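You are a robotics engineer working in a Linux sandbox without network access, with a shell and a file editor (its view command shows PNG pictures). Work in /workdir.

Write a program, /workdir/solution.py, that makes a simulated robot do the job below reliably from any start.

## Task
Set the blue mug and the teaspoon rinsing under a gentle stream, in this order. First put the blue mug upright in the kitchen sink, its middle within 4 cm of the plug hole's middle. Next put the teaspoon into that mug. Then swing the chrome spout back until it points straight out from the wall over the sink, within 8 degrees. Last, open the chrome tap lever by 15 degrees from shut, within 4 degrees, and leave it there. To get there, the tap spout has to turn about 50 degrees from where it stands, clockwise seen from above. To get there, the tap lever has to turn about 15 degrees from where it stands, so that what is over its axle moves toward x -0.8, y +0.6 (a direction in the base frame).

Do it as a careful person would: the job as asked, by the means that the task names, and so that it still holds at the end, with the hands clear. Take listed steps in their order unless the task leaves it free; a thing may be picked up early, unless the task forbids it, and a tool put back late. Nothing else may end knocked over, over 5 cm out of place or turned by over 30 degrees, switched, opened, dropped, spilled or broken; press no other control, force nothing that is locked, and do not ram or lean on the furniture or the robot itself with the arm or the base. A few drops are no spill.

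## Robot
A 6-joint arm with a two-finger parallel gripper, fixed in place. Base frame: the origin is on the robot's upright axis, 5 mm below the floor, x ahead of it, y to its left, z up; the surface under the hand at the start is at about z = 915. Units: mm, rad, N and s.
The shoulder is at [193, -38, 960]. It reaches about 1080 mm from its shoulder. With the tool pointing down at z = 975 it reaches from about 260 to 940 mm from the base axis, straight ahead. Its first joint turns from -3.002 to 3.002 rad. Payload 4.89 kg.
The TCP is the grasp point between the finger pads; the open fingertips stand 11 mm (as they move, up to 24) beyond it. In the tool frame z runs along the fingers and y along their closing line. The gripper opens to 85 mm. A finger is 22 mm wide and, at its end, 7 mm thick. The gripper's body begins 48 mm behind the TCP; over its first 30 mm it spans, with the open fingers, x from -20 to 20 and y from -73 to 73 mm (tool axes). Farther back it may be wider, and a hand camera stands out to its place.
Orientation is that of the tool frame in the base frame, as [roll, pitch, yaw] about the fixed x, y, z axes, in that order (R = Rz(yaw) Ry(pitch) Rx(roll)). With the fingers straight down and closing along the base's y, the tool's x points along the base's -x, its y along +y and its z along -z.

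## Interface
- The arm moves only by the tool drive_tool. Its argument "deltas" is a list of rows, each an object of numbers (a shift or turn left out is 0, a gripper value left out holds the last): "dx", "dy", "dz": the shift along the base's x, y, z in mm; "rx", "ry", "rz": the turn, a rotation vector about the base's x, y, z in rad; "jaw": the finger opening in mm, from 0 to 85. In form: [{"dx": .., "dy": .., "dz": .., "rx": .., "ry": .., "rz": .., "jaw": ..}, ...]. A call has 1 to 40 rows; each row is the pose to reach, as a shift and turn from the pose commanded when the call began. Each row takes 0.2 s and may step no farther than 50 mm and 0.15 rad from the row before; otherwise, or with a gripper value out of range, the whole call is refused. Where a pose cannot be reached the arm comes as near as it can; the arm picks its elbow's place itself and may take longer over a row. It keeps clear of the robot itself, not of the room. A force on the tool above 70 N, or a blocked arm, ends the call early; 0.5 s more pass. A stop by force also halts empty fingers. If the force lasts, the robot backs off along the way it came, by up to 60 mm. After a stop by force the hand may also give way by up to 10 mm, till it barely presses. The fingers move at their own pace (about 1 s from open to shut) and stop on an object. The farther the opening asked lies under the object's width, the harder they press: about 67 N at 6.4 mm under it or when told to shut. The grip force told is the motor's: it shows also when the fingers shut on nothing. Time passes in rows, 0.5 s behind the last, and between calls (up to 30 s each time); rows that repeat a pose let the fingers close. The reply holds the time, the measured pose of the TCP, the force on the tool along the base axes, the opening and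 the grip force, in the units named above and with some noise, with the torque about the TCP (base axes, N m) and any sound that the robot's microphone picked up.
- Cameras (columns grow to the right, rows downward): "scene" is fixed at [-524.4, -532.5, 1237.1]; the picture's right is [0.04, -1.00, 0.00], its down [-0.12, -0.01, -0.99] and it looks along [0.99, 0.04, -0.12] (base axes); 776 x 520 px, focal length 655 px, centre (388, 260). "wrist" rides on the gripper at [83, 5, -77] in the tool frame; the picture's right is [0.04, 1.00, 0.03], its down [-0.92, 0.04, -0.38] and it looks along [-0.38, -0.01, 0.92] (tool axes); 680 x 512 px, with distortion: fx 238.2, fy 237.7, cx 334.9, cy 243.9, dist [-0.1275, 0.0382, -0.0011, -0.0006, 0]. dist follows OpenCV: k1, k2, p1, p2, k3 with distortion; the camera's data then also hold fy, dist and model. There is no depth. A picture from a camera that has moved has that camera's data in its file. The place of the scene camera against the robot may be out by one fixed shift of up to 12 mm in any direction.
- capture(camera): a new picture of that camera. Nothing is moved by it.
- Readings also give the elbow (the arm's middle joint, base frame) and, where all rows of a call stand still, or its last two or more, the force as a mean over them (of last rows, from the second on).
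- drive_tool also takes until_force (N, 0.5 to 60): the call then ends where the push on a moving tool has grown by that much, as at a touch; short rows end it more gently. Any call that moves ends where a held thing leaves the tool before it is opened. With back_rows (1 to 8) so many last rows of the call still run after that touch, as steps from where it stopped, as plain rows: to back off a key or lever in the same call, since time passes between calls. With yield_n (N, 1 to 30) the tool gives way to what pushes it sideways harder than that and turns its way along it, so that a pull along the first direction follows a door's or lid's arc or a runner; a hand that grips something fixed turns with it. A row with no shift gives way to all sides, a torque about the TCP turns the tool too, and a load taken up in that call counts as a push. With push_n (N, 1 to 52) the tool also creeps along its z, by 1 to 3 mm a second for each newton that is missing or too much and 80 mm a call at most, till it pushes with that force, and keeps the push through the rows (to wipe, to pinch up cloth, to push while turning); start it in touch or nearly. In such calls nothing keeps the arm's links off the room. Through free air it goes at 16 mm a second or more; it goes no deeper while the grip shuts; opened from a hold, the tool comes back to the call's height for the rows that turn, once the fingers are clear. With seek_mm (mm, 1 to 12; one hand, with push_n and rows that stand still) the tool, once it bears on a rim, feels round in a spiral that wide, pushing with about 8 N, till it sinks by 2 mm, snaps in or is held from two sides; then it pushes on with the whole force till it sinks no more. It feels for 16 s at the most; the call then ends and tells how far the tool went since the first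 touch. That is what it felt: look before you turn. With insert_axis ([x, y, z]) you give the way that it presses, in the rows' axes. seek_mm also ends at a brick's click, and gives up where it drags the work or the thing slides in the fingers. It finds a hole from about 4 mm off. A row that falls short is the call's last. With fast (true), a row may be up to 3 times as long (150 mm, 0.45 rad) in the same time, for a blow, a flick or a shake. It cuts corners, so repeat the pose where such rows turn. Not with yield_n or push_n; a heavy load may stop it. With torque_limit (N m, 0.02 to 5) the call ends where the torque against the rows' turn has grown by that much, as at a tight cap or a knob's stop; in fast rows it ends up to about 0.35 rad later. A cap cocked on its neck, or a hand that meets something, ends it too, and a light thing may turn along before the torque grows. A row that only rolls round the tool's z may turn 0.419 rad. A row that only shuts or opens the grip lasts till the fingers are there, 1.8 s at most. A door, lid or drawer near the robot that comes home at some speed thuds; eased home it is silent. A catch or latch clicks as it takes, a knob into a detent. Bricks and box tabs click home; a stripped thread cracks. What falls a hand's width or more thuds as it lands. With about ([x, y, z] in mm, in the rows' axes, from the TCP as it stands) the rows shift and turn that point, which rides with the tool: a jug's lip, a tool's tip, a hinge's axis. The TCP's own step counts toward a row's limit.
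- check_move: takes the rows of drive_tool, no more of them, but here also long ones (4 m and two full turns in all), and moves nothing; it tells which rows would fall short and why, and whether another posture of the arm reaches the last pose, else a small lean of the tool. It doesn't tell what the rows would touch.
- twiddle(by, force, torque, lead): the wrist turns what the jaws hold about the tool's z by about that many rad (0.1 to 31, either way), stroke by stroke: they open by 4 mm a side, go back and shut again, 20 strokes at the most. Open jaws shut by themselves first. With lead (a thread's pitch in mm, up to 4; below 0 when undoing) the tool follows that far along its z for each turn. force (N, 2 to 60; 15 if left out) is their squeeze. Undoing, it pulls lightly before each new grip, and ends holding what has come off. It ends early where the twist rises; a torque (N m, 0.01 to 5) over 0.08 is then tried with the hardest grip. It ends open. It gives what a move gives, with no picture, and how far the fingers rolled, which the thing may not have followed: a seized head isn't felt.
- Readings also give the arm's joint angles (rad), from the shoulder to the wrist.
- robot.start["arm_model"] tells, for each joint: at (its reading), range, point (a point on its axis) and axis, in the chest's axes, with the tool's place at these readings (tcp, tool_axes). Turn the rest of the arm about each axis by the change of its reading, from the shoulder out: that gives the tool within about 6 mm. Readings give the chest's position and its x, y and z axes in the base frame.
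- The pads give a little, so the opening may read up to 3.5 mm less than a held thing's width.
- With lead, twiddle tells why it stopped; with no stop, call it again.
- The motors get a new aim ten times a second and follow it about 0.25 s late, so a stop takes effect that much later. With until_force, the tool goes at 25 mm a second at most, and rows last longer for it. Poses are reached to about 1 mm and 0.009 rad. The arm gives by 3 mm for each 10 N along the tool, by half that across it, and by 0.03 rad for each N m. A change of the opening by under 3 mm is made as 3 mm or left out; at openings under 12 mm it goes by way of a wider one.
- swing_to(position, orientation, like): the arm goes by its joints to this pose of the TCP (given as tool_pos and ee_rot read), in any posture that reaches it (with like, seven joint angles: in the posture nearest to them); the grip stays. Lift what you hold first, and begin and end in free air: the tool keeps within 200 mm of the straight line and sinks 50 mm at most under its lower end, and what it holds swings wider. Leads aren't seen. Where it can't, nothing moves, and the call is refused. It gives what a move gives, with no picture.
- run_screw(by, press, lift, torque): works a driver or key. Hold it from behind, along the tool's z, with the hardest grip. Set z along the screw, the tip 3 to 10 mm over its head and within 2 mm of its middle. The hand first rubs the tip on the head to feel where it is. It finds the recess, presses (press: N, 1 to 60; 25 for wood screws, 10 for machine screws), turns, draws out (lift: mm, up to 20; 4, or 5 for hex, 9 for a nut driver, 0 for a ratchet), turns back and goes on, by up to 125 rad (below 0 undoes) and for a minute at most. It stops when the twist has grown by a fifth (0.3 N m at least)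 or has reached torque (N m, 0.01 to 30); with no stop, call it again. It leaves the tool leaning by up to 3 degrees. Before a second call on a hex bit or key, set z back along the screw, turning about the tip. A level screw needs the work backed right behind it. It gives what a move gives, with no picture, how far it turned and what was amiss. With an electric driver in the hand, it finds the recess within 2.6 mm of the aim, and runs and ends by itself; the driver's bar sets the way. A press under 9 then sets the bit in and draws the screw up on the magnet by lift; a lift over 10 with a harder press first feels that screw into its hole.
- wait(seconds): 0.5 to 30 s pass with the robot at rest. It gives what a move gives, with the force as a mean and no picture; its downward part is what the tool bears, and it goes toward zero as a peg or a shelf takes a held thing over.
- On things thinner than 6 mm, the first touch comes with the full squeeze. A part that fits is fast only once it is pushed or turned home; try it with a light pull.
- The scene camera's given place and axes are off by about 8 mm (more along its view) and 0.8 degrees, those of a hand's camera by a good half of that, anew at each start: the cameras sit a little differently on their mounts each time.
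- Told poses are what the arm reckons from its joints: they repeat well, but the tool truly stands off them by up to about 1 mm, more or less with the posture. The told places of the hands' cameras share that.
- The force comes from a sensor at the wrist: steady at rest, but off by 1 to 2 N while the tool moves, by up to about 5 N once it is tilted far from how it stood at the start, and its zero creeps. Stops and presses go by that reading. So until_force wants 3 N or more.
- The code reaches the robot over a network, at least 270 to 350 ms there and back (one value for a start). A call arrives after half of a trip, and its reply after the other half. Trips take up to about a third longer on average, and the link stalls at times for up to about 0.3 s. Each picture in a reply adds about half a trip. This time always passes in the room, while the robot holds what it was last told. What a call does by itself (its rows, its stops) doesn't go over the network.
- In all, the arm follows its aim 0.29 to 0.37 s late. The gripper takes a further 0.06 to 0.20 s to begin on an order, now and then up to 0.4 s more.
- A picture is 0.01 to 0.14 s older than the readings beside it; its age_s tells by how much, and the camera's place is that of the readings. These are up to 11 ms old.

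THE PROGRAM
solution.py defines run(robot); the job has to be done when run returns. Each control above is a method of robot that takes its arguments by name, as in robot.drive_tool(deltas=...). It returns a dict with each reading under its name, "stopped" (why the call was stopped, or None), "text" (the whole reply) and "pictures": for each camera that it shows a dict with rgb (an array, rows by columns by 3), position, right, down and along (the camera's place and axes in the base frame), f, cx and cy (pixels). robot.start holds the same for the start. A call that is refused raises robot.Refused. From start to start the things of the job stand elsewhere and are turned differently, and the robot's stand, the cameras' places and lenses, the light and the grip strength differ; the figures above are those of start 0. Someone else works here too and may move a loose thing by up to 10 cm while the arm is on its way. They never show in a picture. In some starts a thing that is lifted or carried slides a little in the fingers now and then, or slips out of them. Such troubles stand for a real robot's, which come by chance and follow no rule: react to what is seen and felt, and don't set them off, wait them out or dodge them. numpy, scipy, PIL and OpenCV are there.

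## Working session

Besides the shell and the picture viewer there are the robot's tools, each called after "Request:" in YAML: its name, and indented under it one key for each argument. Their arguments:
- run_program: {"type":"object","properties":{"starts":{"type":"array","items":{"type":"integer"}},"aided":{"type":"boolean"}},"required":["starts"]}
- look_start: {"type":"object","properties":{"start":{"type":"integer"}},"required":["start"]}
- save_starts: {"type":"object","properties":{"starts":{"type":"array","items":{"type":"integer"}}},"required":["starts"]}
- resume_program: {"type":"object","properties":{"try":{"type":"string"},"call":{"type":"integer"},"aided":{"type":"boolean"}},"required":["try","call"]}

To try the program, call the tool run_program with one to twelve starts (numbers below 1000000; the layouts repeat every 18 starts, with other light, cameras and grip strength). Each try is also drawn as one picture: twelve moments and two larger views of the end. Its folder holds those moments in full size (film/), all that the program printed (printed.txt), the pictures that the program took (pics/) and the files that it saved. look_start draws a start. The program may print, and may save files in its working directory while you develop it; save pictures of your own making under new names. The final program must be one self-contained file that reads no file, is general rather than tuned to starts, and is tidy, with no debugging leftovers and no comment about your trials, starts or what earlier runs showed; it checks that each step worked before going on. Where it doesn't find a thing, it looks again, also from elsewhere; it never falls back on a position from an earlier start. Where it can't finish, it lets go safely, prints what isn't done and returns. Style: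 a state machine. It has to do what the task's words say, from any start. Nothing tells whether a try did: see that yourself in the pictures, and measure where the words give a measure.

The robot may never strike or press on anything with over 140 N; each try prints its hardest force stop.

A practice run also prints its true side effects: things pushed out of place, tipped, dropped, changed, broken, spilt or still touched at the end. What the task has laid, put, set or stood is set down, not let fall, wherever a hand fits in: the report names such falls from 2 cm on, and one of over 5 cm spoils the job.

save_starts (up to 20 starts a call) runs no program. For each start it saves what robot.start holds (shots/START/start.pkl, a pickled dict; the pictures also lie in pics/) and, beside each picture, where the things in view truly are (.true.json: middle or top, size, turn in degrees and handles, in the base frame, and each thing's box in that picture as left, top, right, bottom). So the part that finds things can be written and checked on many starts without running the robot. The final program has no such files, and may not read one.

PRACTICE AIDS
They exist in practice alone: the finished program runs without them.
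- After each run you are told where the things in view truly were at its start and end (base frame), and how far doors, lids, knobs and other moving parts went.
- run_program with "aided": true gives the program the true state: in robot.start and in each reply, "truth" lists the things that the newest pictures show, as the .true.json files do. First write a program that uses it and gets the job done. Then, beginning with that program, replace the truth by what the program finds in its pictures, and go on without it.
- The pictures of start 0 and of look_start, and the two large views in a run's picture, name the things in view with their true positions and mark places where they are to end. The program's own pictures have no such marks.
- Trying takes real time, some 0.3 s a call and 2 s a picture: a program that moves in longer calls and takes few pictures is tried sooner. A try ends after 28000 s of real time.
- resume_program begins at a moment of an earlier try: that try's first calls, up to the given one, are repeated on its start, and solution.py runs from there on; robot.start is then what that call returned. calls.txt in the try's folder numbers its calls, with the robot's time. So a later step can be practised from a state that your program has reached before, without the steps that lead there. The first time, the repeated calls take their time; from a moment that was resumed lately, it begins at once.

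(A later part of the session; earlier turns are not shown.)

```bash
cd /workdir && ls && wc -l src/* && cat src/h_job.py
```

```text
build.py
common.py
dbg_hooks.txt
dbg_plain.txt
dbg_tail.txt
dev.py
ed.py
f.sh
mkres.py
mont.py
n.sh
pics
runs
sh.sh
shots
solution.py
src
start0
stats.py
survey_prog.py
t_a.py
t_dry.py
t_dry2.py
t_ds.py
t_fuzz.py
t_held.py
t_lev.py
t_lev2.py
t_sink.py
t_st.py
t_tap.py
t_th.py
v
   83 src/a_head.py
  152 src/b_view.py
   82 src/c_sink.py
   84 src/d_stereo.py
  311 src/e_things.py
  195 src/f_plan.py
  157 src/g_hand.py
  522 src/h_job.py
 1586 total


# Survey poses as x, y, z, spin, lean and heading of the lean (degrees), over the sink and over the counter.
SINK_TOUR = [(-110, 20, 260, 0, 0, 0), (-70, 60, 270, 80, 0, 0)]
COUNTER_TOUR = [(20, 130, 280, 80, 25, 30), (50, 200, 300, 80, 30, 0), (-60, 340, 355, 80, 30, 0),
                (-150, 350, 340, 80, 0, 0), (-150, 470, 340, 80, 0, 0), (-150, 590, 340, 80, 0, 0),
                (-150, 700, 340, 80, 0, 0), (-190, 660, 340, 0, 0, 0), (-60, 620, 355, -80, 30, 0),
                (-60, 480, 355, -80, 30, 0), (-60, 340, 355, -80, 30, 0), (-190, 500, 340, 0, 0, 0),
                (-190, 350, 340, 0, 0, 0)]
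# Places on the counter and in the sink that get a close look if the survey doesn't show the teaspoon.
SPOON_SEARCH = [(90, 350, 0), (-60, 350, 0), (-210, 350, 0), (-40, 100, FLOOR), (60, 100, FLOOR), (60, -100, FLOOR),
                (-40, -100, FLOOR), (-210, 520, 0), (-60, 520, 0), (90, 520, 0), (-60, 680, 0), (-210, 680, 0)]
SINK_FLOOR = level_grid(-135, 136, -180, 181, CELL, FLOOR).reshape(-1, 3)
RIM_JAW, SPOON_JAW, PINCH_JAW, SPOUT_JAW, LEVER_JAW = 36.0, 30.0, 24.0, 60.0, 30.0
# Grips on the teaspoon: the lean, the camera's side, and how far behind the spoon's middle.
SPOON_GRIPS = grid(np.radians(np.arange(10, 56, 5)), [0, np.pi], [32, 42]).reshape(-1, 3).T
LEVER_GOAL, PAD_GIVE = np.radians([15, 0.7])
MOST_VISITS, MOST_REGRIPS = 10, 2


class State(enum.Enum):
    """Each value names the method of Job that carries the state out and returns the next state."""
    FIND_SINK = "find_sink"
    FIND_MUG = "find_mug"
    PICK_MUG = "pick_mug"
    PLACE_MUG = "place_mug"
    CHECK_MUG = "check_mug"
    FIND_SPOON = "find_spoon"
    PICK_SPOON = "pick_spoon"
    SHIFT_SPOON = "shift_spoon"
    DRAG_SPOON = "drag_spoon"
    PLACE_SPOON = "place_spoon"
    CHECK_SPOON = "check_spoon"
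    CHECK_SPOUT = "check_spout"
    SWING_SPOUT = "swing_spout"
    CHECK_LEVER = "check_lever"
    TURN_LEVER = "turn_lever"
    DONE = "done"


# Where the job goes on after a setback. States that aren't listed are simply tried again.
AFTER_SETBACK = {
    State.FIND_MUG: State.CHECK_MUG,
    State.PICK_MUG: State.CHECK_MUG,
    State.PLACE_MUG: State.CHECK_MUG,
    State.FIND_SPOON: State.CHECK_SPOON,
    State.PICK_SPOON: State.FIND_SPOON,
    State.SHIFT_SPOON: State.FIND_SPOON,
    State.DRAG_SPOON: State.FIND_SPOON,
    State.PLACE_SPOON: State.CHECK_SPOON,
    State.SWING_SPOUT: State.CHECK_SPOUT,
    State.TURN_LEVER: State.CHECK_LEVER,
}
STEPS = ["the blue mug into the sink", "the teaspoon into the mug", "the spout straight out", "the lever open"]


class Job:
    def __init__(self, robot):
        self.robot = robot
        self.rig = Rig(robot.start)
        self.room = Room(self.rig)
        self.hand = Hand(robot, self.rig, self.room)
        self.fresh_views, self.footprints = [], None
        self.mug = self.spoon = self.spoon_hint = self.picked_at = None
        self.tap = Tap()
        self.steps_done = self.regrips = 0
        self.visits = collections.Counter()

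    def run(self):
        state = State.FIND_SINK
        while state is not State.DONE and self.visits[state] < MOST_VISITS:
            self.visits[state] += 1
            DEBUG and note("STATE", state.name)  #DBG
            try:
                state = getattr(self, state.value)()
            except (Setback, self.robot.Refused) as setback:
                print(f"{state.value}: {setback}")
                DEBUG and (self.hand.look(), self.hand.robot.capture(camera="scene"))  #DBG
                self.let_go()
                state = AFTER_SETBACK.get(state, state)
        if self.footprints is not None:
            with contextlib.suppress(Setback, self.robot.Refused):
                self.hand.travel(make_pose([-170, 40, 260]))
        print("Done." if state is State.DONE else "Not done: " + "; ".join(STEPS[self.steps_done:]) + ".")

    def let_go(self):
        """Set what is still held back down where it was taken, and get the fingers clear."""
        hand = self.hand
        with contextlib.suppress(Setback, self.robot.Refused):
            if hand.holding:
                hand.back_out()
                if not hand.travel(shifted(self.picked_at, 120 * UP)):
                    hand.travel(shifted(self.picked_at, 45 * UP))
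                hand.feel([hand.pose, shifted(hand.pose, (FLOOR - hand.pose[2]) * UP)], 2.0, 5, np.inf)
        hand.load = None
        self.spoon_hint = np.r_[hand.pose[:2], FLOOR * (np.abs(hand.pose[:2]) < MOUTH).all()]
        with contextlib.suppress(Setback, self.robot.Refused):
            if hand.jaw < OPEN:
                hand.grip(max(hand.jaw, min(hand.width + 24, SPOUT_JAW)))
                hand.back_out()

    # Getting to know the place

    def tour(self, stops, visit):
        """Views from the stops that can be reached; each visit looks from a little elsewhere."""
        aside = 35 * heading(2.4 * visit) * (visit > 1)
        return [self.hand.look() for stop in stops
                if self.hand.travel(make_pose(stop[:3] + aside, *np.radians(stop[3:])), OPEN)]

    def look_round(self):
        """Views from where the hand is, turning and leaning it more and more."""
        hand = self.hand
        yield hand.look()
        home = hand.pose
        for spin, lean in np.radians([(40, 0), (-40, 0), (-40, 25), (40, 25), (100, 25), (-100, 25)]):
            pose = make_pose(home[:3], home[5] + spin, lean, -self.rig.frame.yaw)
            if hand.allowed([pose]):
                hand.follow([pose])
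                yield hand.look()

    def find_sink(self):
        rig, visit, views = self.rig, self.visits[State.FIND_SINK], []
        for view in self.look_round():
            views = views[-1:] + [view]
            score, frame = search_sink(views)
            DEBUG and note("search", score)  #DBG
            if score > 0.35:
                break
        else:
            raise Setback("the sink isn't in sight")
        rig.frame = frame
        over_sink = self.tour(SINK_TOUR, visit)
        if not over_sink:
            raise Setback("there is no clear way to the sink")
        score, frame = search_sink(over_sink)
        DEBUG and note("search", score)  #DBG
        if score < 0.35:
            raise Setback("the sink isn't where it seemed to be")
        rig.frame = frame
        views = self.tour(COUNTER_TOUR, visit)
        if not (len(views) > 5 and calibrate(rig, over_sink + views) and refine_sink(rig, over_sink + views)):
            raise Setback("the pictures don't agree on the sink")
        balance_white(rig, views)
        self.fresh_views = views
        self.measure_spout()
        return State.FIND_MUG

    def survey(self, visit):
        """Map the counter as it is now, and return the views of it."""
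        views, self.fresh_views = self.fresh_views or self.tour(COUNTER_TOUR, visit), []
        if len(views) <= 5:
            raise Setback("the counter can't be looked over")
        heights, self.footprints = map_clutter(views)
        self.room.set_clutter(heights)
        DEBUG and trace("map", heights, self.footprints)  #DBG
        return views

    def grasp(self, thing, widest):
        """Shut the fingers on a thing, and note that it now rides with the tool."""
        hand = self.hand
        hand.grip(0.0)
        if not 2.5 < hand.width < widest:
            raise Setback(f"the fingers shut to {hand.width:.1f} mm")
        self.picked_at, balls = hand.pose, thing.balls()
        hand.load = np.c_[(balls[:, :3] - hand.pose[:3]) @ tool_axes(hand.pose), balls[:, 3]]

    # The mug

    def find_mug(self):
        views = self.survey(self.visits[State.FIND_MUG])
        cells, heights = grid(MAP_X, MAP_Y, [0])[:, :, 0], self.room.heights
        mug = search_mug(views, cells[ndimage.maximum_filter(heights, 11) >= min(50, heights.max())])
        DEBUG and note(mug)  #DBG
        if mug.score < 0.4:
            raise Setback("no upright blue mug is in sight")
        near = np.linalg.norm(cells[:, :, None, :2] - mug.balls()[:, :2], axis=-1).min(-1) < 45
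        self.room.set_clutter(heights * ~(near & (heights < mug.height + 22)))
        self.mug = self.room.mug = mug
        return State.PICK_MUG

    def pick_mug(self):
        """Take the mug from above by its wall, one finger inside."""
        hand, mug = self.hand, self.mug
        sides, flips, leans = grid(np.radians(np.arange(45, 316, 15)) + mug.handle, [-np.pi / 2, np.pi / 2],
                                   np.radians([-15, 0, 15])).reshape(-1, 3).T
        walls = mug.foot + (mug.radius - 2.5) * heading(sides) + (mug.height - 6) * UP
        grips = make_pose(walls, sides + flips, leans, sides + flips)
        plans = hand.plans(*(shifted(grips, z * UP) for z in (75, 38, 0)))
        dislike = 40 * np.abs(leans) + 3 * np.abs(np.sin(sides - mug.handle))
        self.room.mug = None
        order = hand.choose(plans, RIM_JAW, dislike, enough=35.0)
        self.room.mug = mug
        k = hand.approach(plans, order, (OPEN, RIM_JAW), "the mug")
        hand.grip(RIM_JAW)
        hand.follow(plans[k, 1:2])
        seen = fit_mug([hand.look()], mug, 21)
        DEBUG and note(seen)  #DBG
        if seen.score < 0.15 or np.linalg.norm(seen.foot - mug.foot) > 12:
            raise Setback("the mug is no longer there")
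        plan = shifted(plans[k], seen.foot - mug.foot)
        self.mug = replace(mug, foot=seen.foot)
        hand.follow(plan[1:], 5.0, until_force=8)
        self.grasp(self.mug, 12)
        self.room.mug = None
        hand.follow([shifted(hand.pose, 45 * UP)], 10.0)
        lifted = fit_mug([hand.look()], replace(self.mug, foot=seen.foot + 45 * UP), 15)
        DEBUG and note("lifted", lifted)  #DBG
        if not hand.holding or lifted.score < 0.15:
            raise Setback("the mug didn't come up with the hand")
        return State.PLACE_MUG

    def place_mug(self):
        hand, foot = self.hand, self.mug.foot
        ends = np.array([shifted(swung(self.picked_at, foot, turn * UP), DRAIN - foot)
                         for turn in np.radians(np.arange(0, 360, 15))])
        plans = hand.plans(*(shifted(ends, z * UP) for z in (215, 120, 35)))
        k = hand.approach(plans, hand.choose(plans, 0.0, 0.0, enough=45.0, touching=True), [0.0], "the plug hole")
        hand.follow(plans[k, 2:])
        hand.feel([shifted(plans[k, 2], -down * UP) for down in (20, 50)], 2.0, 7, 48)
        DEBUG and note("mug down", hand.pose - plans[k, 2])  #DBG
        hand.follow([shifted(hand.pose, -1.5 * UP)])
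        hand.grip(RIM_JAW)
        hand.load = None
        hand.follow([shifted(hand.pose, 80 * UP)])
        return State.CHECK_MUG

    def look_into_sink(self):
        """Views of the sink's floor, and the state that deals with the mug unless it stands on the plug hole."""
        views = [self.hand.look_at(DRAIN + 70 * UP, 240, 0.5, toward) for toward in (0.4, -1.2)]
        mug = search_mug(views, SINK_FLOOR)
        DEBUG and note(mug)  #DBG
        self.steps_done, self.room.mug = 0, None
        if mug.score < 0.15:
            return views, State.FIND_MUG
        self.mug = self.room.mug = fit_mug(views, replace(self.mug or mug, foot=mug.foot), 6)
        middles = self.mug.foot + np.outer([0, 19], heading(self.mug.handle))
        if np.linalg.norm(middles - DRAIN, axis=1).max() > 34:
            return views, State.PICK_MUG
        self.steps_done = 1
        return views, None

    def check_mug(self):
        # If the mug isn't in the sink, it may now stand anywhere on the counter.
        self.room.set_clutter(np.maximum(self.room.heights, Mug.height * ON_COUNTER))
        self.spoon_hint = None
        return self.look_into_sink()[1] or State.FIND_SPOON

    # The teaspoon

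    def taken_up(self, points):
        """Whether each point is off the counter and the sink's floor, or under something that stands there."""
        if points[..., 2].mean() < FLOOR / 2:
            return (np.abs(points[..., :2]) > BOWL - 10).any(-1) | (self.room.to_mug(points) < 8)
        cells = np.moveaxis(points[..., :2] - [MAP_X[0], MAP_Y[0]], -1, 0) / CELL
        gaps = ndimage.map_coordinates(ndimage.distance_transform_edt(~self.footprints), cells, order=1, mode="nearest")
        return (gaps * CELL < 11) | (points[..., 0] < COUNTER_FRONT + 7) | (points[..., 1] < MAP_Y[0])

    def spoon_places(self):
        """Points where the teaspoon may lie, the likeliest first."""
        hint, self.spoon_hint, places = self.spoon_hint, None, np.array(SPOON_SEARCH, float)
        if hint is not None:
            near = np.linalg.norm(places[:, :2] - hint[:2], axis=1) < 200
            yield from [hint, *places[near]]
            places = places[~near]
        views = self.survey(self.visits[State.FIND_SPOON])
        guesses = search_spoons(views, (-300, 220, 270, 720), 0.0, self.taken_up)
        DEBUG and note("guess", *guesses)  #DBG
        yield from (guess.middle for guess in guesses if guess.score > 0.15)
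        yield from places

    def spoon_near(self, place, towards):
        """What looks most like the teaspoon in close views of a place from these directions."""
        views = [self.hand.look_at(place, 200, 0.3, toward) for toward in towards]
        guesses = search_spoons(views, np.repeat(place[:2], 2) + np.tile([-110, 110], 2), place[2], self.taken_up)
        guess, spoon = max(((guess, fit_spoon(views, guess)) for guess in guesses),
                           key=lambda pair: pair[0].score + pair[1].score)
        DEBUG and note("close", guess, spoon)  #DBG
        return replace(spoon, score=guess.score + spoon.score * (guess.score > 0.18))

    def find_spoon(self):
        """Look closely at one place after another; a doubtful find counts only if it shows from elsewhere too."""
        for place in self.spoon_places():
            before = None
            for towards in ((2.0, 0.6), (-0.3, -1.7), (1.3, 2.7)):
                spoon = self.spoon_near(place, towards)
                if spoon.score < 0.43:
                    break
                if spoon.score > 0.6 or (before and np.abs(spoon.balls() - before.balls()).max() < 9):
                    self.spoon = spoon
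                    return State.PICK_SPOON
                before, place = spoon, spoon.middle
        raise Setback("no teaspoon is in sight")

    def spoon_plans(self, spoon):
        """Ways to take the handle by its edges, leaning toward the bowl so that the spoon can hang down later."""
        leans, flips, backs = SPOON_GRIPS
        grips = on_fingertips(spoon.middle - np.outer(backs, heading(spoon.yaw)), leans, spoon.yaw, flips, SPOON_JAW)
        return self.hand.plans(backed(shifted(grips, 20 * UP), 40), shifted(grips, 20 * UP), grips)

    def pick_spoon(self):
        hand, plans = self.hand, self.spoon_plans(self.spoon)
        leans, flips, backs = SPOON_GRIPS
        order = hand.choose(plans, SPOON_JAW, 20 * np.abs(leans - 0.65) + 0.8 * backs - flips, touching=True)
        try:
            k = hand.approach(plans, order, (70.0, 50.0, SPOON_JAW), "the teaspoon")
        except NoWay:
            return State.SHIFT_SPOON
        seen = fit_spoon([hand.look()], self.spoon)
        DEBUG and note(seen)  #DBG
        if seen.score < 0.15:
            raise Setback("the teaspoon is no longer there")
        self.spoon, plan = seen, self.spoon_plans(seen)[k]
        hand.grip(SPOON_JAW)
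        hand.feel([plan[1], shifted(plan[2], 7 * UP), shifted(plan[2], -10 * UP)], 1.0, 4, 17)
        DEBUG and note("touch", hand.pose - plan[2])  #DBG
        self.grasp(self.spoon, 14)
        # Near the counter's edge the spoon is lifted inward, so that it doesn't hang over the floor.
        inward = shifted(plan[1], np.array([50.0, 0, 25]))
        go_inward = self.spoon.middle[0] < COUNTER_FRONT + 140 and (
            self.room.clearance(inward[None], hand.jaw, hand.load).min() > 15)
        hand.follow([plan[1], inward if go_inward else plan[0]], 10.0)
        DEBUG and hand.look()  #DBG
        if not hand.holding:
            raise Setback("the teaspoon didn't come up with the hand")
        return State.PLACE_SPOON

    def freer_spot(self, turns):
        """The shift, and the one of these turns, that slide the spoon to where its handle is easiest to grip."""
        spoon = self.spoon

        def merit(move):
            length, toward, turn = move
            stages = [Spoon(spoon.middle + share * length * heading(toward), spoon.yaw + min(share, 1) * turn)
                      for share in (*np.linspace(0, 1, 9), 1 + 20 / length)]
            if np.diff(self.taken_up(np.array([stage.balls()[:, :3] for stage in stages])).sum(1)).max() > 0:
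                return -np.inf
            gaps = self.room.clearance(self.spoon_plans(stages[-2])[:, -1], SPOON_JAW, touching=True).min(1)
            return np.minimum(np.sort(gaps)[-6:], 30).mean() - 0.1 * length - 4 * abs(turn)

        move = max(grid([25, 50, 75, 100], np.radians(np.arange(0, 360, 20)), turns).reshape(-1, 3), key=merit)
        DEBUG and note("slide", move, merit(move))  #DBG
        if merit(move) == -np.inf:
            raise NoWay("there is no room to slide the teaspoon")
        return move[0] * heading(move[1]), move[2]

    def shift_spoon(self):
        """Pinch the spoon wherever the hand fits, and set it down at a freer spot.

        Toward its neck it lies higher, so there the hand may also lean sideways."""
        hand, spoon = self.hand, self.spoon
        way, turn = self.freer_spot(np.radians([-50, -25, 0, 25, 50]))
        leans, ends, flips, sides, alongs = grid(np.radians([5, 20, 35, 50]), [0, np.pi], [0, np.pi],
                                                 np.radians([-20, -10, 0, 10, 20]), [-50, -20, 5]).reshape(-1, 5).T
        sides = sides * np.interp(alongs, [-50, 5], [0, 1])
        spots = spoon.middle + np.outer(alongs, heading(spoon.yaw))
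        pinches = np.array([swung(pose, spot, side * heading(spoon.yaw)) for pose, spot, side in
                            zip(on_fingertips(spots, leans, spoon.yaw + ends, flips, PINCH_JAW), spots, sides)])
        theres = np.array([shifted(swung(pinch, spoon.middle, turn * UP), way) for pinch in pinches])
        plans = hand.plans(backed(shifted(pinches, 24 * UP), 35), shifted(pinches, 24 * UP), pinches,
                           (pinches + theres) / 2, theres, backed(shifted(theres, 24 * UP), 35))
        order = hand.choose(plans, PINCH_JAW, 10 * leans + 15 * np.abs(sides) - 0.05 * alongs, touching=True)
        try:
            plan = plans[hand.approach(plans, order, [PINCH_JAW], "the teaspoon")]
        except NoWay:
            return State.DRAG_SPOON
        hand.feel([plan[1], shifted(plan[2], 14 * UP), shifted(plan[2], -10 * UP)], 1.0, 4, 24)
        DEBUG and note("touch", hand.pose - plan[2])  #DBG
        self.grasp(spoon, 14)
        here, there = hand.pose, plan[4] + hand.pose - plan[2]
        hand.follow([shifted(here, 5 * UP), shifted(there, 5 * UP), there], 6.0, until_force=15)
        hand.grip(PINCH_JAW)
        hand.load = None
        hand.follow(plan[-1:], 10.0)
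        self.spoon_hint = spoon.middle + way
        return State.FIND_SPOON

    def drag_spoon(self):
        """Slide a spoon that can't be pinched, with the shut fingertips on one of its broad ends."""
        hand, spoon = self.hand, self.spoon
        way, _ = self.freer_spot([0.0])
        leans, towards, flips, alongs = grid(np.radians([5, 15, 30, 45]), np.radians(np.arange(0, 360, 20)),
                                             [0, np.pi], [-60, -50, 45]).reshape(-1, 4).T
        spots = spoon.middle + np.outer(alongs, heading(spoon.yaw)) + 4 * UP
        presses = on_fingertips(spots, leans, towards, flips, 0.0)
        plans = hand.plans(backed(presses, 50), shifted(presses, 12 * UP), presses, shifted(presses, way / 2),
                           shifted(presses, way), backed(shifted(presses, way), 50))
        # The flat end of the handle holds best; the round bowl is favoured only on every third attempt.
        at_bowl = (alongs > 0) * (25 if self.visits[State.DRAG_SPOON] % 3 else -25)
        order = hand.choose(plans, 0.0, 20 * leans + at_bowl, touching=True)
        plan = plans[hand.approach(plans, order, [0.0], "the teaspoon")]
        hand.feel([plan[1], shifted(plan[2], -14 * UP)], 1.0, 4, 26)
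        DEBUG and note("press", hand.pose - plan[2])  #DBG
        pressing = shifted(hand.pose, -3 * UP)
        hand.follow([pressing, pressing, shifted(pressing, way)], 5.0, until_force=25)
        hand.follow(plan[-1:], 10.0)
        self.spoon_hint = spoon.middle + way
        return State.FIND_SPOON

    def amiss_over_mug(self):
        """What the camera shows that would make the spoon miss the mug, or None."""
        view, pose, spoon = self.hand.look(), self.hand.pose, self.spoon
        seen = search_mug([view], SINK_FLOOR)
        if seen.score > 0.25 and np.linalg.norm(seen.foot - self.mug.foot) > 20:
            return "the mug has been moved"
        carry = tool_axes(self.picked_at) @ tool_axes(pose).T
        middle = pose[:3] + (spoon.middle - self.picked_at[:3]) @ carry
        DEBUG and note("target", seen, held_bowl_score(view, middle, about_z(spoon.yaw).T @ carry))  #DBG
        if self.regrips < MOST_REGRIPS and held_bowl_score(view, middle, about_z(spoon.yaw).T @ carry) < 0.27:
            self.regrips += 1
            return "the teaspoon has turned in the fingers"
        return None

    def place_spoon(self):
        """Stand the spoon in the mug, bowl first, and let go once it bears on the bottom."""
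        hand, mug, tip, yaw = self.hand, self.mug, self.spoon.tip(), self.spoon.yaw
        slopes, towards = grid(np.radians([60, 68, 76]), np.radians(np.arange(-180, 180, 15))).reshape(-1, 2).T
        upended = np.array([swung(swung(self.picked_at, tip, slope * heading(yaw + np.pi / 2)), tip,
                                  wrap(toward - yaw) * UP) for slope, toward in zip(slopes, towards)])
        aside = (35 / np.tan(slopes))[:, None] * heading(towards)
        plans = hand.plans(*(shifted(upended, mug.foot + share * aside + z * UP - tip) for share, z in
                             ((0, 215), (0, mug.height + 30), (0, mug.height - 25), (1, 20), (1, 5))))
        order = hand.choose(plans, SPOON_JAW, 40 * np.abs(slopes - 1.3), touching=True)
        plan = plans[hand.approach(plans, order, [0.0], "the mug in the sink")]
        hand.follow(plan[1:2])
        amiss = self.amiss_over_mug()
        if amiss:
            hand.follow(plan[:1])
            raise Setback(amiss)
        hand.feel([*plan[2:4], shifted(plan[4], -12 * UP)], 2.0, 3, 47)
        DEBUG and note("spoon down", hand.pose - plan[4])  #DBG
        hand.grip(SPOON_JAW)
        hand.load = None
        hand.follow([backed(hand.pose, 45), shifted(backed(hand.pose, 45), 70 * UP)], 10.0)
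        return State.CHECK_SPOON

    def check_spoon(self):
        views, back_to = self.look_into_sink()
        if back_to:
            return back_to
        views.append(self.hand.look_at(self.mug.foot + 70 * UP, 240, 0.1, 0.0))
        DEBUG and note("bottom", bottom_contrast(views, self.mug))  #DBG
        if bottom_contrast(views, self.mug) < 0.6:
            return State.FIND_SPOON
        self.steps_done = 2
        return State.CHECK_SPOUT

    # The tap

    def keep_tap(self, tap, part):
        DEBUG and note(tap, np.degrees(getattr(tap, part)))  #DBG
        if tap.score < 0.15:
            raise Setback(f"the {part} isn't in sight")
        self.tap = tap
        self.room.set_tap([tap])

    def measure_spout(self):
        aside = 0.1 * np.sin(2.4 * self.visits[State.CHECK_SPOUT])
        views = [self.hand.look_at([170, -40, 250], 330, 1.15, toward + aside, np.pi / 2)
                 for toward in (-0.6, 0.0, 0.6)]
        self.keep_tap(fit_spout(views, self.tap), "spout")

    def turn_part(self, part, goal, grips, dislike, centre, axis, jaws, slack):
        """Grip the spout or the lever in one of the given poses and turn it about its axis to the goal."""
        hand, tap = self.hand, self.tap
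        turn = goal - getattr(tap, part)
        after = replace(tap, **{part: goal})
        arcs = [np.array([swung(grip, centre, share * turn * axis) for grip in grips])
                for share in np.linspace(0, 1, 7)]
        plans = hand.plans(backed(grips, 55), *arcs, backed(arcs[-1], 55))
        self.room.set_tap([after], without=part)
        order = hand.choose(plans, jaws[0], dislike)
        self.room.set_tap([tap])
        plan = plans[hand.approach(plans, order, jaws[:1], f"the {part}")]
        self.room.set_tap([replace(tap, **{part: goal - share * turn}) for share in np.linspace(0, 1, 7)])
        hand.follow(plan[1:2], 5.0, until_force=10)
        hand.grip(jaws[1])
        if hand.width < 5 or hand.reading["finger_force"] < 5:
            raise Setback(f"the fingers missed the {part}")
        hand.follow(plan[2:-1], 8.0)
        hand.catch_up(plan[-2], np.cross(np.sign(turn) * axis, plan[-2, :3] - centre), slack)
        hand.grip(jaws[0])
        hand.follow(plan[-1:], 10.0)
        self.room.set_tap([after])

    def check_spout(self):
        self.measure_spout()
        if abs(self.tap.spout) > np.radians(3.5):
            return State.SWING_SPOUT
        self.steps_done = 3
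        return State.CHECK_LEVER

    def swing_spout(self):
        tap = self.tap
        leans, towards, flips = grid(np.radians(np.arange(45, 66, 5)), tap.spout + np.radians(np.arange(-75, 16, 5)),
                                     [0, np.pi]).reshape(-1, 3).T
        grips = make_pose(tap.spout_grip(), towards + flips, leans, towards)
        self.turn_part("spout", 0.0, grips, 10 * np.abs(leans - 1.15) + 8 * np.abs(towards - tap.spout + 0.9),
                       np.array(tap.foot), UP, (SPOUT_JAW, 19.0), slack=6.0)
        return State.CHECK_SPOUT

    def check_lever(self):
        aside = 0.08 * np.sin(2.4 * self.visits[State.CHECK_LEVER])
        towards = sorted((-1.1, -0.75, 0.3), reverse=bool(self.hand.pose[1] < 0))
        views = [self.hand.look_at([225, -60, 115], 260, 1.1, toward + aside) for toward in towards]
        self.keep_tap(fit_lever(views, self.tap), "lever")
        if abs(self.tap.lever - LEVER_GOAL) > np.radians(2.3):
            return State.TURN_LEVER
        return State.DONE

    def turn_lever(self):
        tap = self.tap
        leans, towards, flips = grid(np.radians(np.arange(40, 61, 5)), np.radians(np.arange(0, 37, 3)),
                                     [0, np.pi]).reshape(-1, 3).T
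        grips = backed(make_pose(tap.lever_line(82.0), towards + flips, leans, towards), 6)
        goal = LEVER_GOAL + PAD_GIVE * np.sign(LEVER_GOAL - tap.lever)
        self.turn_part("lever", goal, grips, 10 * np.abs(leans - 0.9) + 8 * np.abs(towards - 0.4),
                       np.array(tap.axle), np.array([0, -1.0, 0]), (LEVER_JAW, 0.0), slack=1.0)
        return State.CHECK_LEVER


def run(robot):
    Job(robot).run()
```

```bash
cd /workdir && cat src/f_plan.py
```

```text
# A pose is (x, y, z, tilt x, tilt y, spin) in the sink frame: the tool points down, is spun about
# the upright (at 0 its camera is away from the wall) and is then tilted by a level rotation vector.

def make_pose(point, spin=0.0, lean=0.0, toward=0.0):
    """Pose(s) with the fingers leaning from straight down toward a heading."""
    spin, lean, toward, *point = np.broadcast_arrays(spin, lean, toward, *np.moveaxis(np.asarray(point, float), -1, 0))
    return np.stack([*point, lean * np.sin(toward), -lean * np.cos(toward), spin], -1)


def tool_axes(poses):
    return Rotation.from_rotvec(poses[..., 3:] * [1, 1, 0]).as_matrix() @ about_z(poses[..., 5]) * [-1, 1, -1]


def pose_from(point, axes):
    pose = make_pose(point, 0.0, np.arccos(np.clip(-axes[2, 2], -1, 1)), np.arctan2(axes[1, 2], axes[0, 2]))
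    spun = tool_axes(pose).T @ axes
    pose[5] = np.arctan2(spun[0, 1], spun[0, 0])
    return pose


def shifted(poses, by):
    return poses + np.concatenate([by, np.zeros(np.shape(by))], -1)


def backed(poses, distance):
    return shifted(poses, -distance * tool_axes(poses)[..., 2])


def swung(pose, centre, turn):
    """The pose after a rigid turn (a rotation vector) about a point."""
    rotation = Rotation.from_rotvec(turn).as_matrix()
    after = pose_from(centre + rotation @ (pose[:3] - centre), rotation @ tool_axes(pose))
    after[5] = pose[5] + wrap(after[5] - pose[5])
    return after


def on_fingertips(points, lean, toward, flip, jaw):
    """Leaning poses with the fingertips' lowest edge at these points; flip is 0 or half a turn of spin."""
    poses = make_pose(points, toward + flip, lean, toward)
    axes = tool_axes(poses)
    return shifted(poses, -11 * np.cos(flip)[:, None] * axes[..., 0] - fingertip(jaw) * axes[..., 2])


def steps_through(corners, stride=40.0):
    """Poses along straight legs, at most a stride (mm) and a matching turn apart, without the first."""
    poses = []
    for start, end in zip(corners, corners[1:]):
        way = end - start
        count = int(max(np.linalg.norm(way[:3]), 330 * (np.hypot(way[3], way[4]) + abs(way[5]))) / stride) + 1
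        poses += [start + way * k / count for k in range(1, count + 1)]
    return np.array(poses)


class Posture:
    """The arm's links at an array of poses, elbow up."""
    UPPER, FORE, OFFSET, WRIST, HAND = 425.0, 392.0, 134.0, 100.0, 242.0

    def __init__(self, frame, poses):
        axes = tool_axes(poses)
        shoulder = frame.local(SHOULDER)
        self.wrist = poses[:, :3] - self.HAND * axes[..., 2]
        dx, dy, _ = (self.wrist - shoulder).T
        bearing = np.arctan2(dy, dx) - np.arcsin(np.minimum(self.OFFSET / np.hypot(dx, dy), 1))
        ahead, self.left = heading(bearing), heading(bearing + np.pi / 2)
        link = np.cross(axes[..., 2], self.left)
        bend = np.linalg.norm(link, axis=1)
        self.link = link / (bend[:, None] + 1e-9)
        self.forearm_end = self.wrist - self.WRIST * self.link - self.OFFSET * self.left
        out, up = ((self.forearm_end - shoulder) * ahead).sum(1), self.forearm_end[:, 2] - shoulder[2]
        span = np.hypot(out, up)
        rise = np.arctan2(up, out) + np.arccos(np.clip(
            (span ** 2 + self.UPPER ** 2 - self.FORE ** 2) / (2 * span * self.UPPER), -1, 1))
        self.elbow = shoulder + self.UPPER * (np.cos(rise)[:, None] * ahead + np.outer(np.sin(rise), UP))
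        roll = np.arctan2((axes[..., 1] * self.link).sum(1), -(axes[..., 0] * self.link).sum(1))
        self.roll = bearing - poses[:, 5] + wrap(roll - bearing + poses[:, 5])
        self.to_limits = np.c_[800 - span, span - 200, out - 60, 200 * (bend - 0.3), 200 * (2.98 - np.abs(self.roll))]

    def balls(self):
        """Centres (pose, ball, 3) and radii of balls that fill the wrist and the forearm."""
        knuckle = self.wrist - self.WRIST * self.link
        centres = [knuckle + k * self.link for k in (60, 20, -22)]
        centres += [knuckle - k * self.left for k in (40, 80, 120, 156)]
        centres += [self.forearm_end + k * (self.elbow - self.forearm_end) for k in np.linspace(0.1, 1, 9)]
        return np.stack(centres, 1), np.array([47.0] * 4 + [55, 67, 67, 55] + [47] * 6 + [55, 65])


def unwound(frame, poses):
    """The same poses with the spin that the last joint's range allows."""
    roll = Posture(frame, np.atleast_2d(poses)).roll.reshape(np.shape(poses)[:-1])
    return poses + np.multiply.outer(roll - wrap(roll), np.eye(6)[5])


def beyond_box(points, low, high):
    """Signed distance from a box."""
    gaps = np.maximum(np.array(low) - points, points - np.array(high))
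    return np.linalg.norm(np.maximum(gaps, 0), axis=-1) + np.minimum(gaps.max(-1), 0)


class Room:
    """Distances from the robot to the furniture, the tap and the things on the counter."""
    PAD = 20

    def __init__(self, rig):
        self.rig = rig
        self.mug = None
        self.set_clutter(ON_COUNTER * TALLEST)
        self.set_tap([Tap(spout=angle) for angle in np.radians(np.arange(0, 61, 10))])

    def set_clutter(self, heights):
        self.heights = heights
        free = np.pad(heights, self.PAD)[..., None] <= np.arange(0, 480, CELL)
        outside, inside = (ndimage.distance_transform_edt(side) - 0.5 for side in (free, ~free))
        self.to_clutter = np.float32(np.where(free, outside, -inside)) * CELL

    def set_tap(self, taps, without=None):
        """The tap in all these positions, with its stream; the part that is to be gripped is left out."""
        lines, body = [], grid([-10, 10], np.arange(-60, 11, 10), [20, 40, 60]).reshape(-1, 3)
        for tap in taps:
            lines += [tap.riser_line(), tap.foot + body]
            lines += [tap.spout_line()] * (without != "spout") + [tap.lever_line()] * (without != "lever")
            if tap.lever > np.radians(3):
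                lines.append(tap.spout_grip() - np.outer(np.arange(40, 400, 10), UP))
        self.tap_points = spatial.cKDTree(np.concatenate(lines))

    def to_counter(self, points):
        corner = np.abs(points[..., :2]) - (BOWL + 5 - MOUTH_CORNER)
        in_bowl = MOUTH_CORNER - np.linalg.norm(np.maximum(corner, 0), axis=-1) - np.minimum(corner.max(-1), 0)
        beside, above = np.maximum(in_bowl, COUNTER_FRONT - points[..., 0]), points[..., 2] - 3
        outside = np.hypot(np.maximum(beside, 0), np.maximum(above, 0)) + np.minimum(np.maximum(beside, above), 0)
        return np.minimum(outside, points[..., 2] - FLOOR)

    def to_mug(self, points):
        if self.mug is None:
            return np.inf
        balls = self.mug.balls()
        return spatial.cKDTree(balls[:, :3]).query(points, distance_upper_bound=150)[0] - balls[0, 3]

    def to_rest(self, points):
        cells = (points - [MAP_X[0], MAP_Y[0], 0]) / CELL + [self.PAD, self.PAD, 0]
        gaps = [ndimage.map_coordinates(self.to_clutter, np.moveaxis(cells, -1, 0), order=1, mode="nearest"),
                self.tap_points.query(points, distance_upper_bound=150)[0] - 13]
        return np.min(gaps + [beyond_box(points, *box) for box in KEEP_OUT], 0)

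    def clearance(self, poses, jaw, load=None, touching=False):
        """For each pose, the gap of each ball of the robot and its load, and of each of the arm's limits.

        With touching, the fingers may be on the counter, on the sink's floor or at the mug."""
        camera = self.rig.eye - 12 * self.rig.eye_axes[2] + self.rig.mount_error[:3] @ self.rig.eye_axes
        balls = np.vstack([gripper_balls(jaw), HAND_BALLS, np.r_[camera, 24]] + ([] if load is None else [load]))
        posture = Posture(self.rig.frame, poses)
        arm_centres, arm_radii = posture.balls()
        centres = np.concatenate([poses[:, None, :3] + balls[:, :3] @ tool_axes(poses).swapaxes(1, 2), arm_centres], 1)
        to_work = np.minimum(self.to_counter(centres), self.to_mug(centres))
        if touching:
            to_work[:, np.flatnonzero(balls[:, 2] > -35)] += 100
        gaps = np.minimum(to_work, self.to_rest(centres)) - np.r_[balls[:, 3], arm_radii]
        return np.c_[gaps, posture.to_limits + FAR * (posture.to_limits > 0)]

    def routes(self, start, goal, jaw, load):
        """Clear ways from one pose to another as lists of corner poses, the best first."""
        at_start, at_goal = self.clearance(np.array([start, goal]), jaw, load)

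        def judged(corners, least):
            """The cost of a way. A ball may be as close to things as it is at an end only near that end."""
            poses = steps_through(corners, 18.0)
            gaps = self.clearance(poses, jaw, load)
            away = 2.0 * np.maximum(np.arange(len(poses)) - 2, 0)[:, None]
            wanted = np.minimum(np.minimum(at_start + away, at_goal + away[::-1]), 30.0)
            if (gaps < np.minimum(wanted - 2, np.minimum(0.7 * wanted, least))).any():
                return np.inf
            return 18.0 * len(poses) + 25 * np.maximum(wanted - gaps, 0).max() + poses[:, 2].max()

        def raised(pose, z, x):
            return np.r_[min(pose[0], x), pose[1], max(pose[2], z), pose[3:]]

        def detour(*spans):
            back = random.uniform(0, 250) * random.integers(2)
            return [start, *(start + (goal - start) * random.uniform(*span)
                             + random.normal([-back, 0, 50, 0, 0, 0], [70, 60, 90, 0.25, 0.25, 0.25])
                             for span in spans), goal]

        random = np.random.default_rng(0)
        plain = [[start, goal]] + [[start, raised(start, z, x), raised(goal, z, x), goal]
                                   for z in (70, 130, 180, 230, 280, 345) for x in (np.inf, -40, -150)]
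        plain += [[start, np.r_[a[:3], b[3:]], goal] for a, b in ((start, goal), (goal, start))]
        plain += [[start, np.r_[a[:2], b[2], a[3:]], goal] for a, b in ((start, goal), (goal, start))]
        if self.clearance(steps_through(plain[0], 15.0), jaw, load).min() > 27:
            yield plain.pop(0)
        for batch in range(5):
            options = plain if batch == 0 else []
            options += [detour((0, 1)) for _ in range(40)] + [detour((0, 0.4), (0.6, 1)) for _ in range(40 * batch)]
            costs = [judged(corners, 15.0 - 2.5 * batch) for corners in options]
            yield from (options[k] for k in np.argsort(costs)[:8] if np.isfinite(costs[k]))
```

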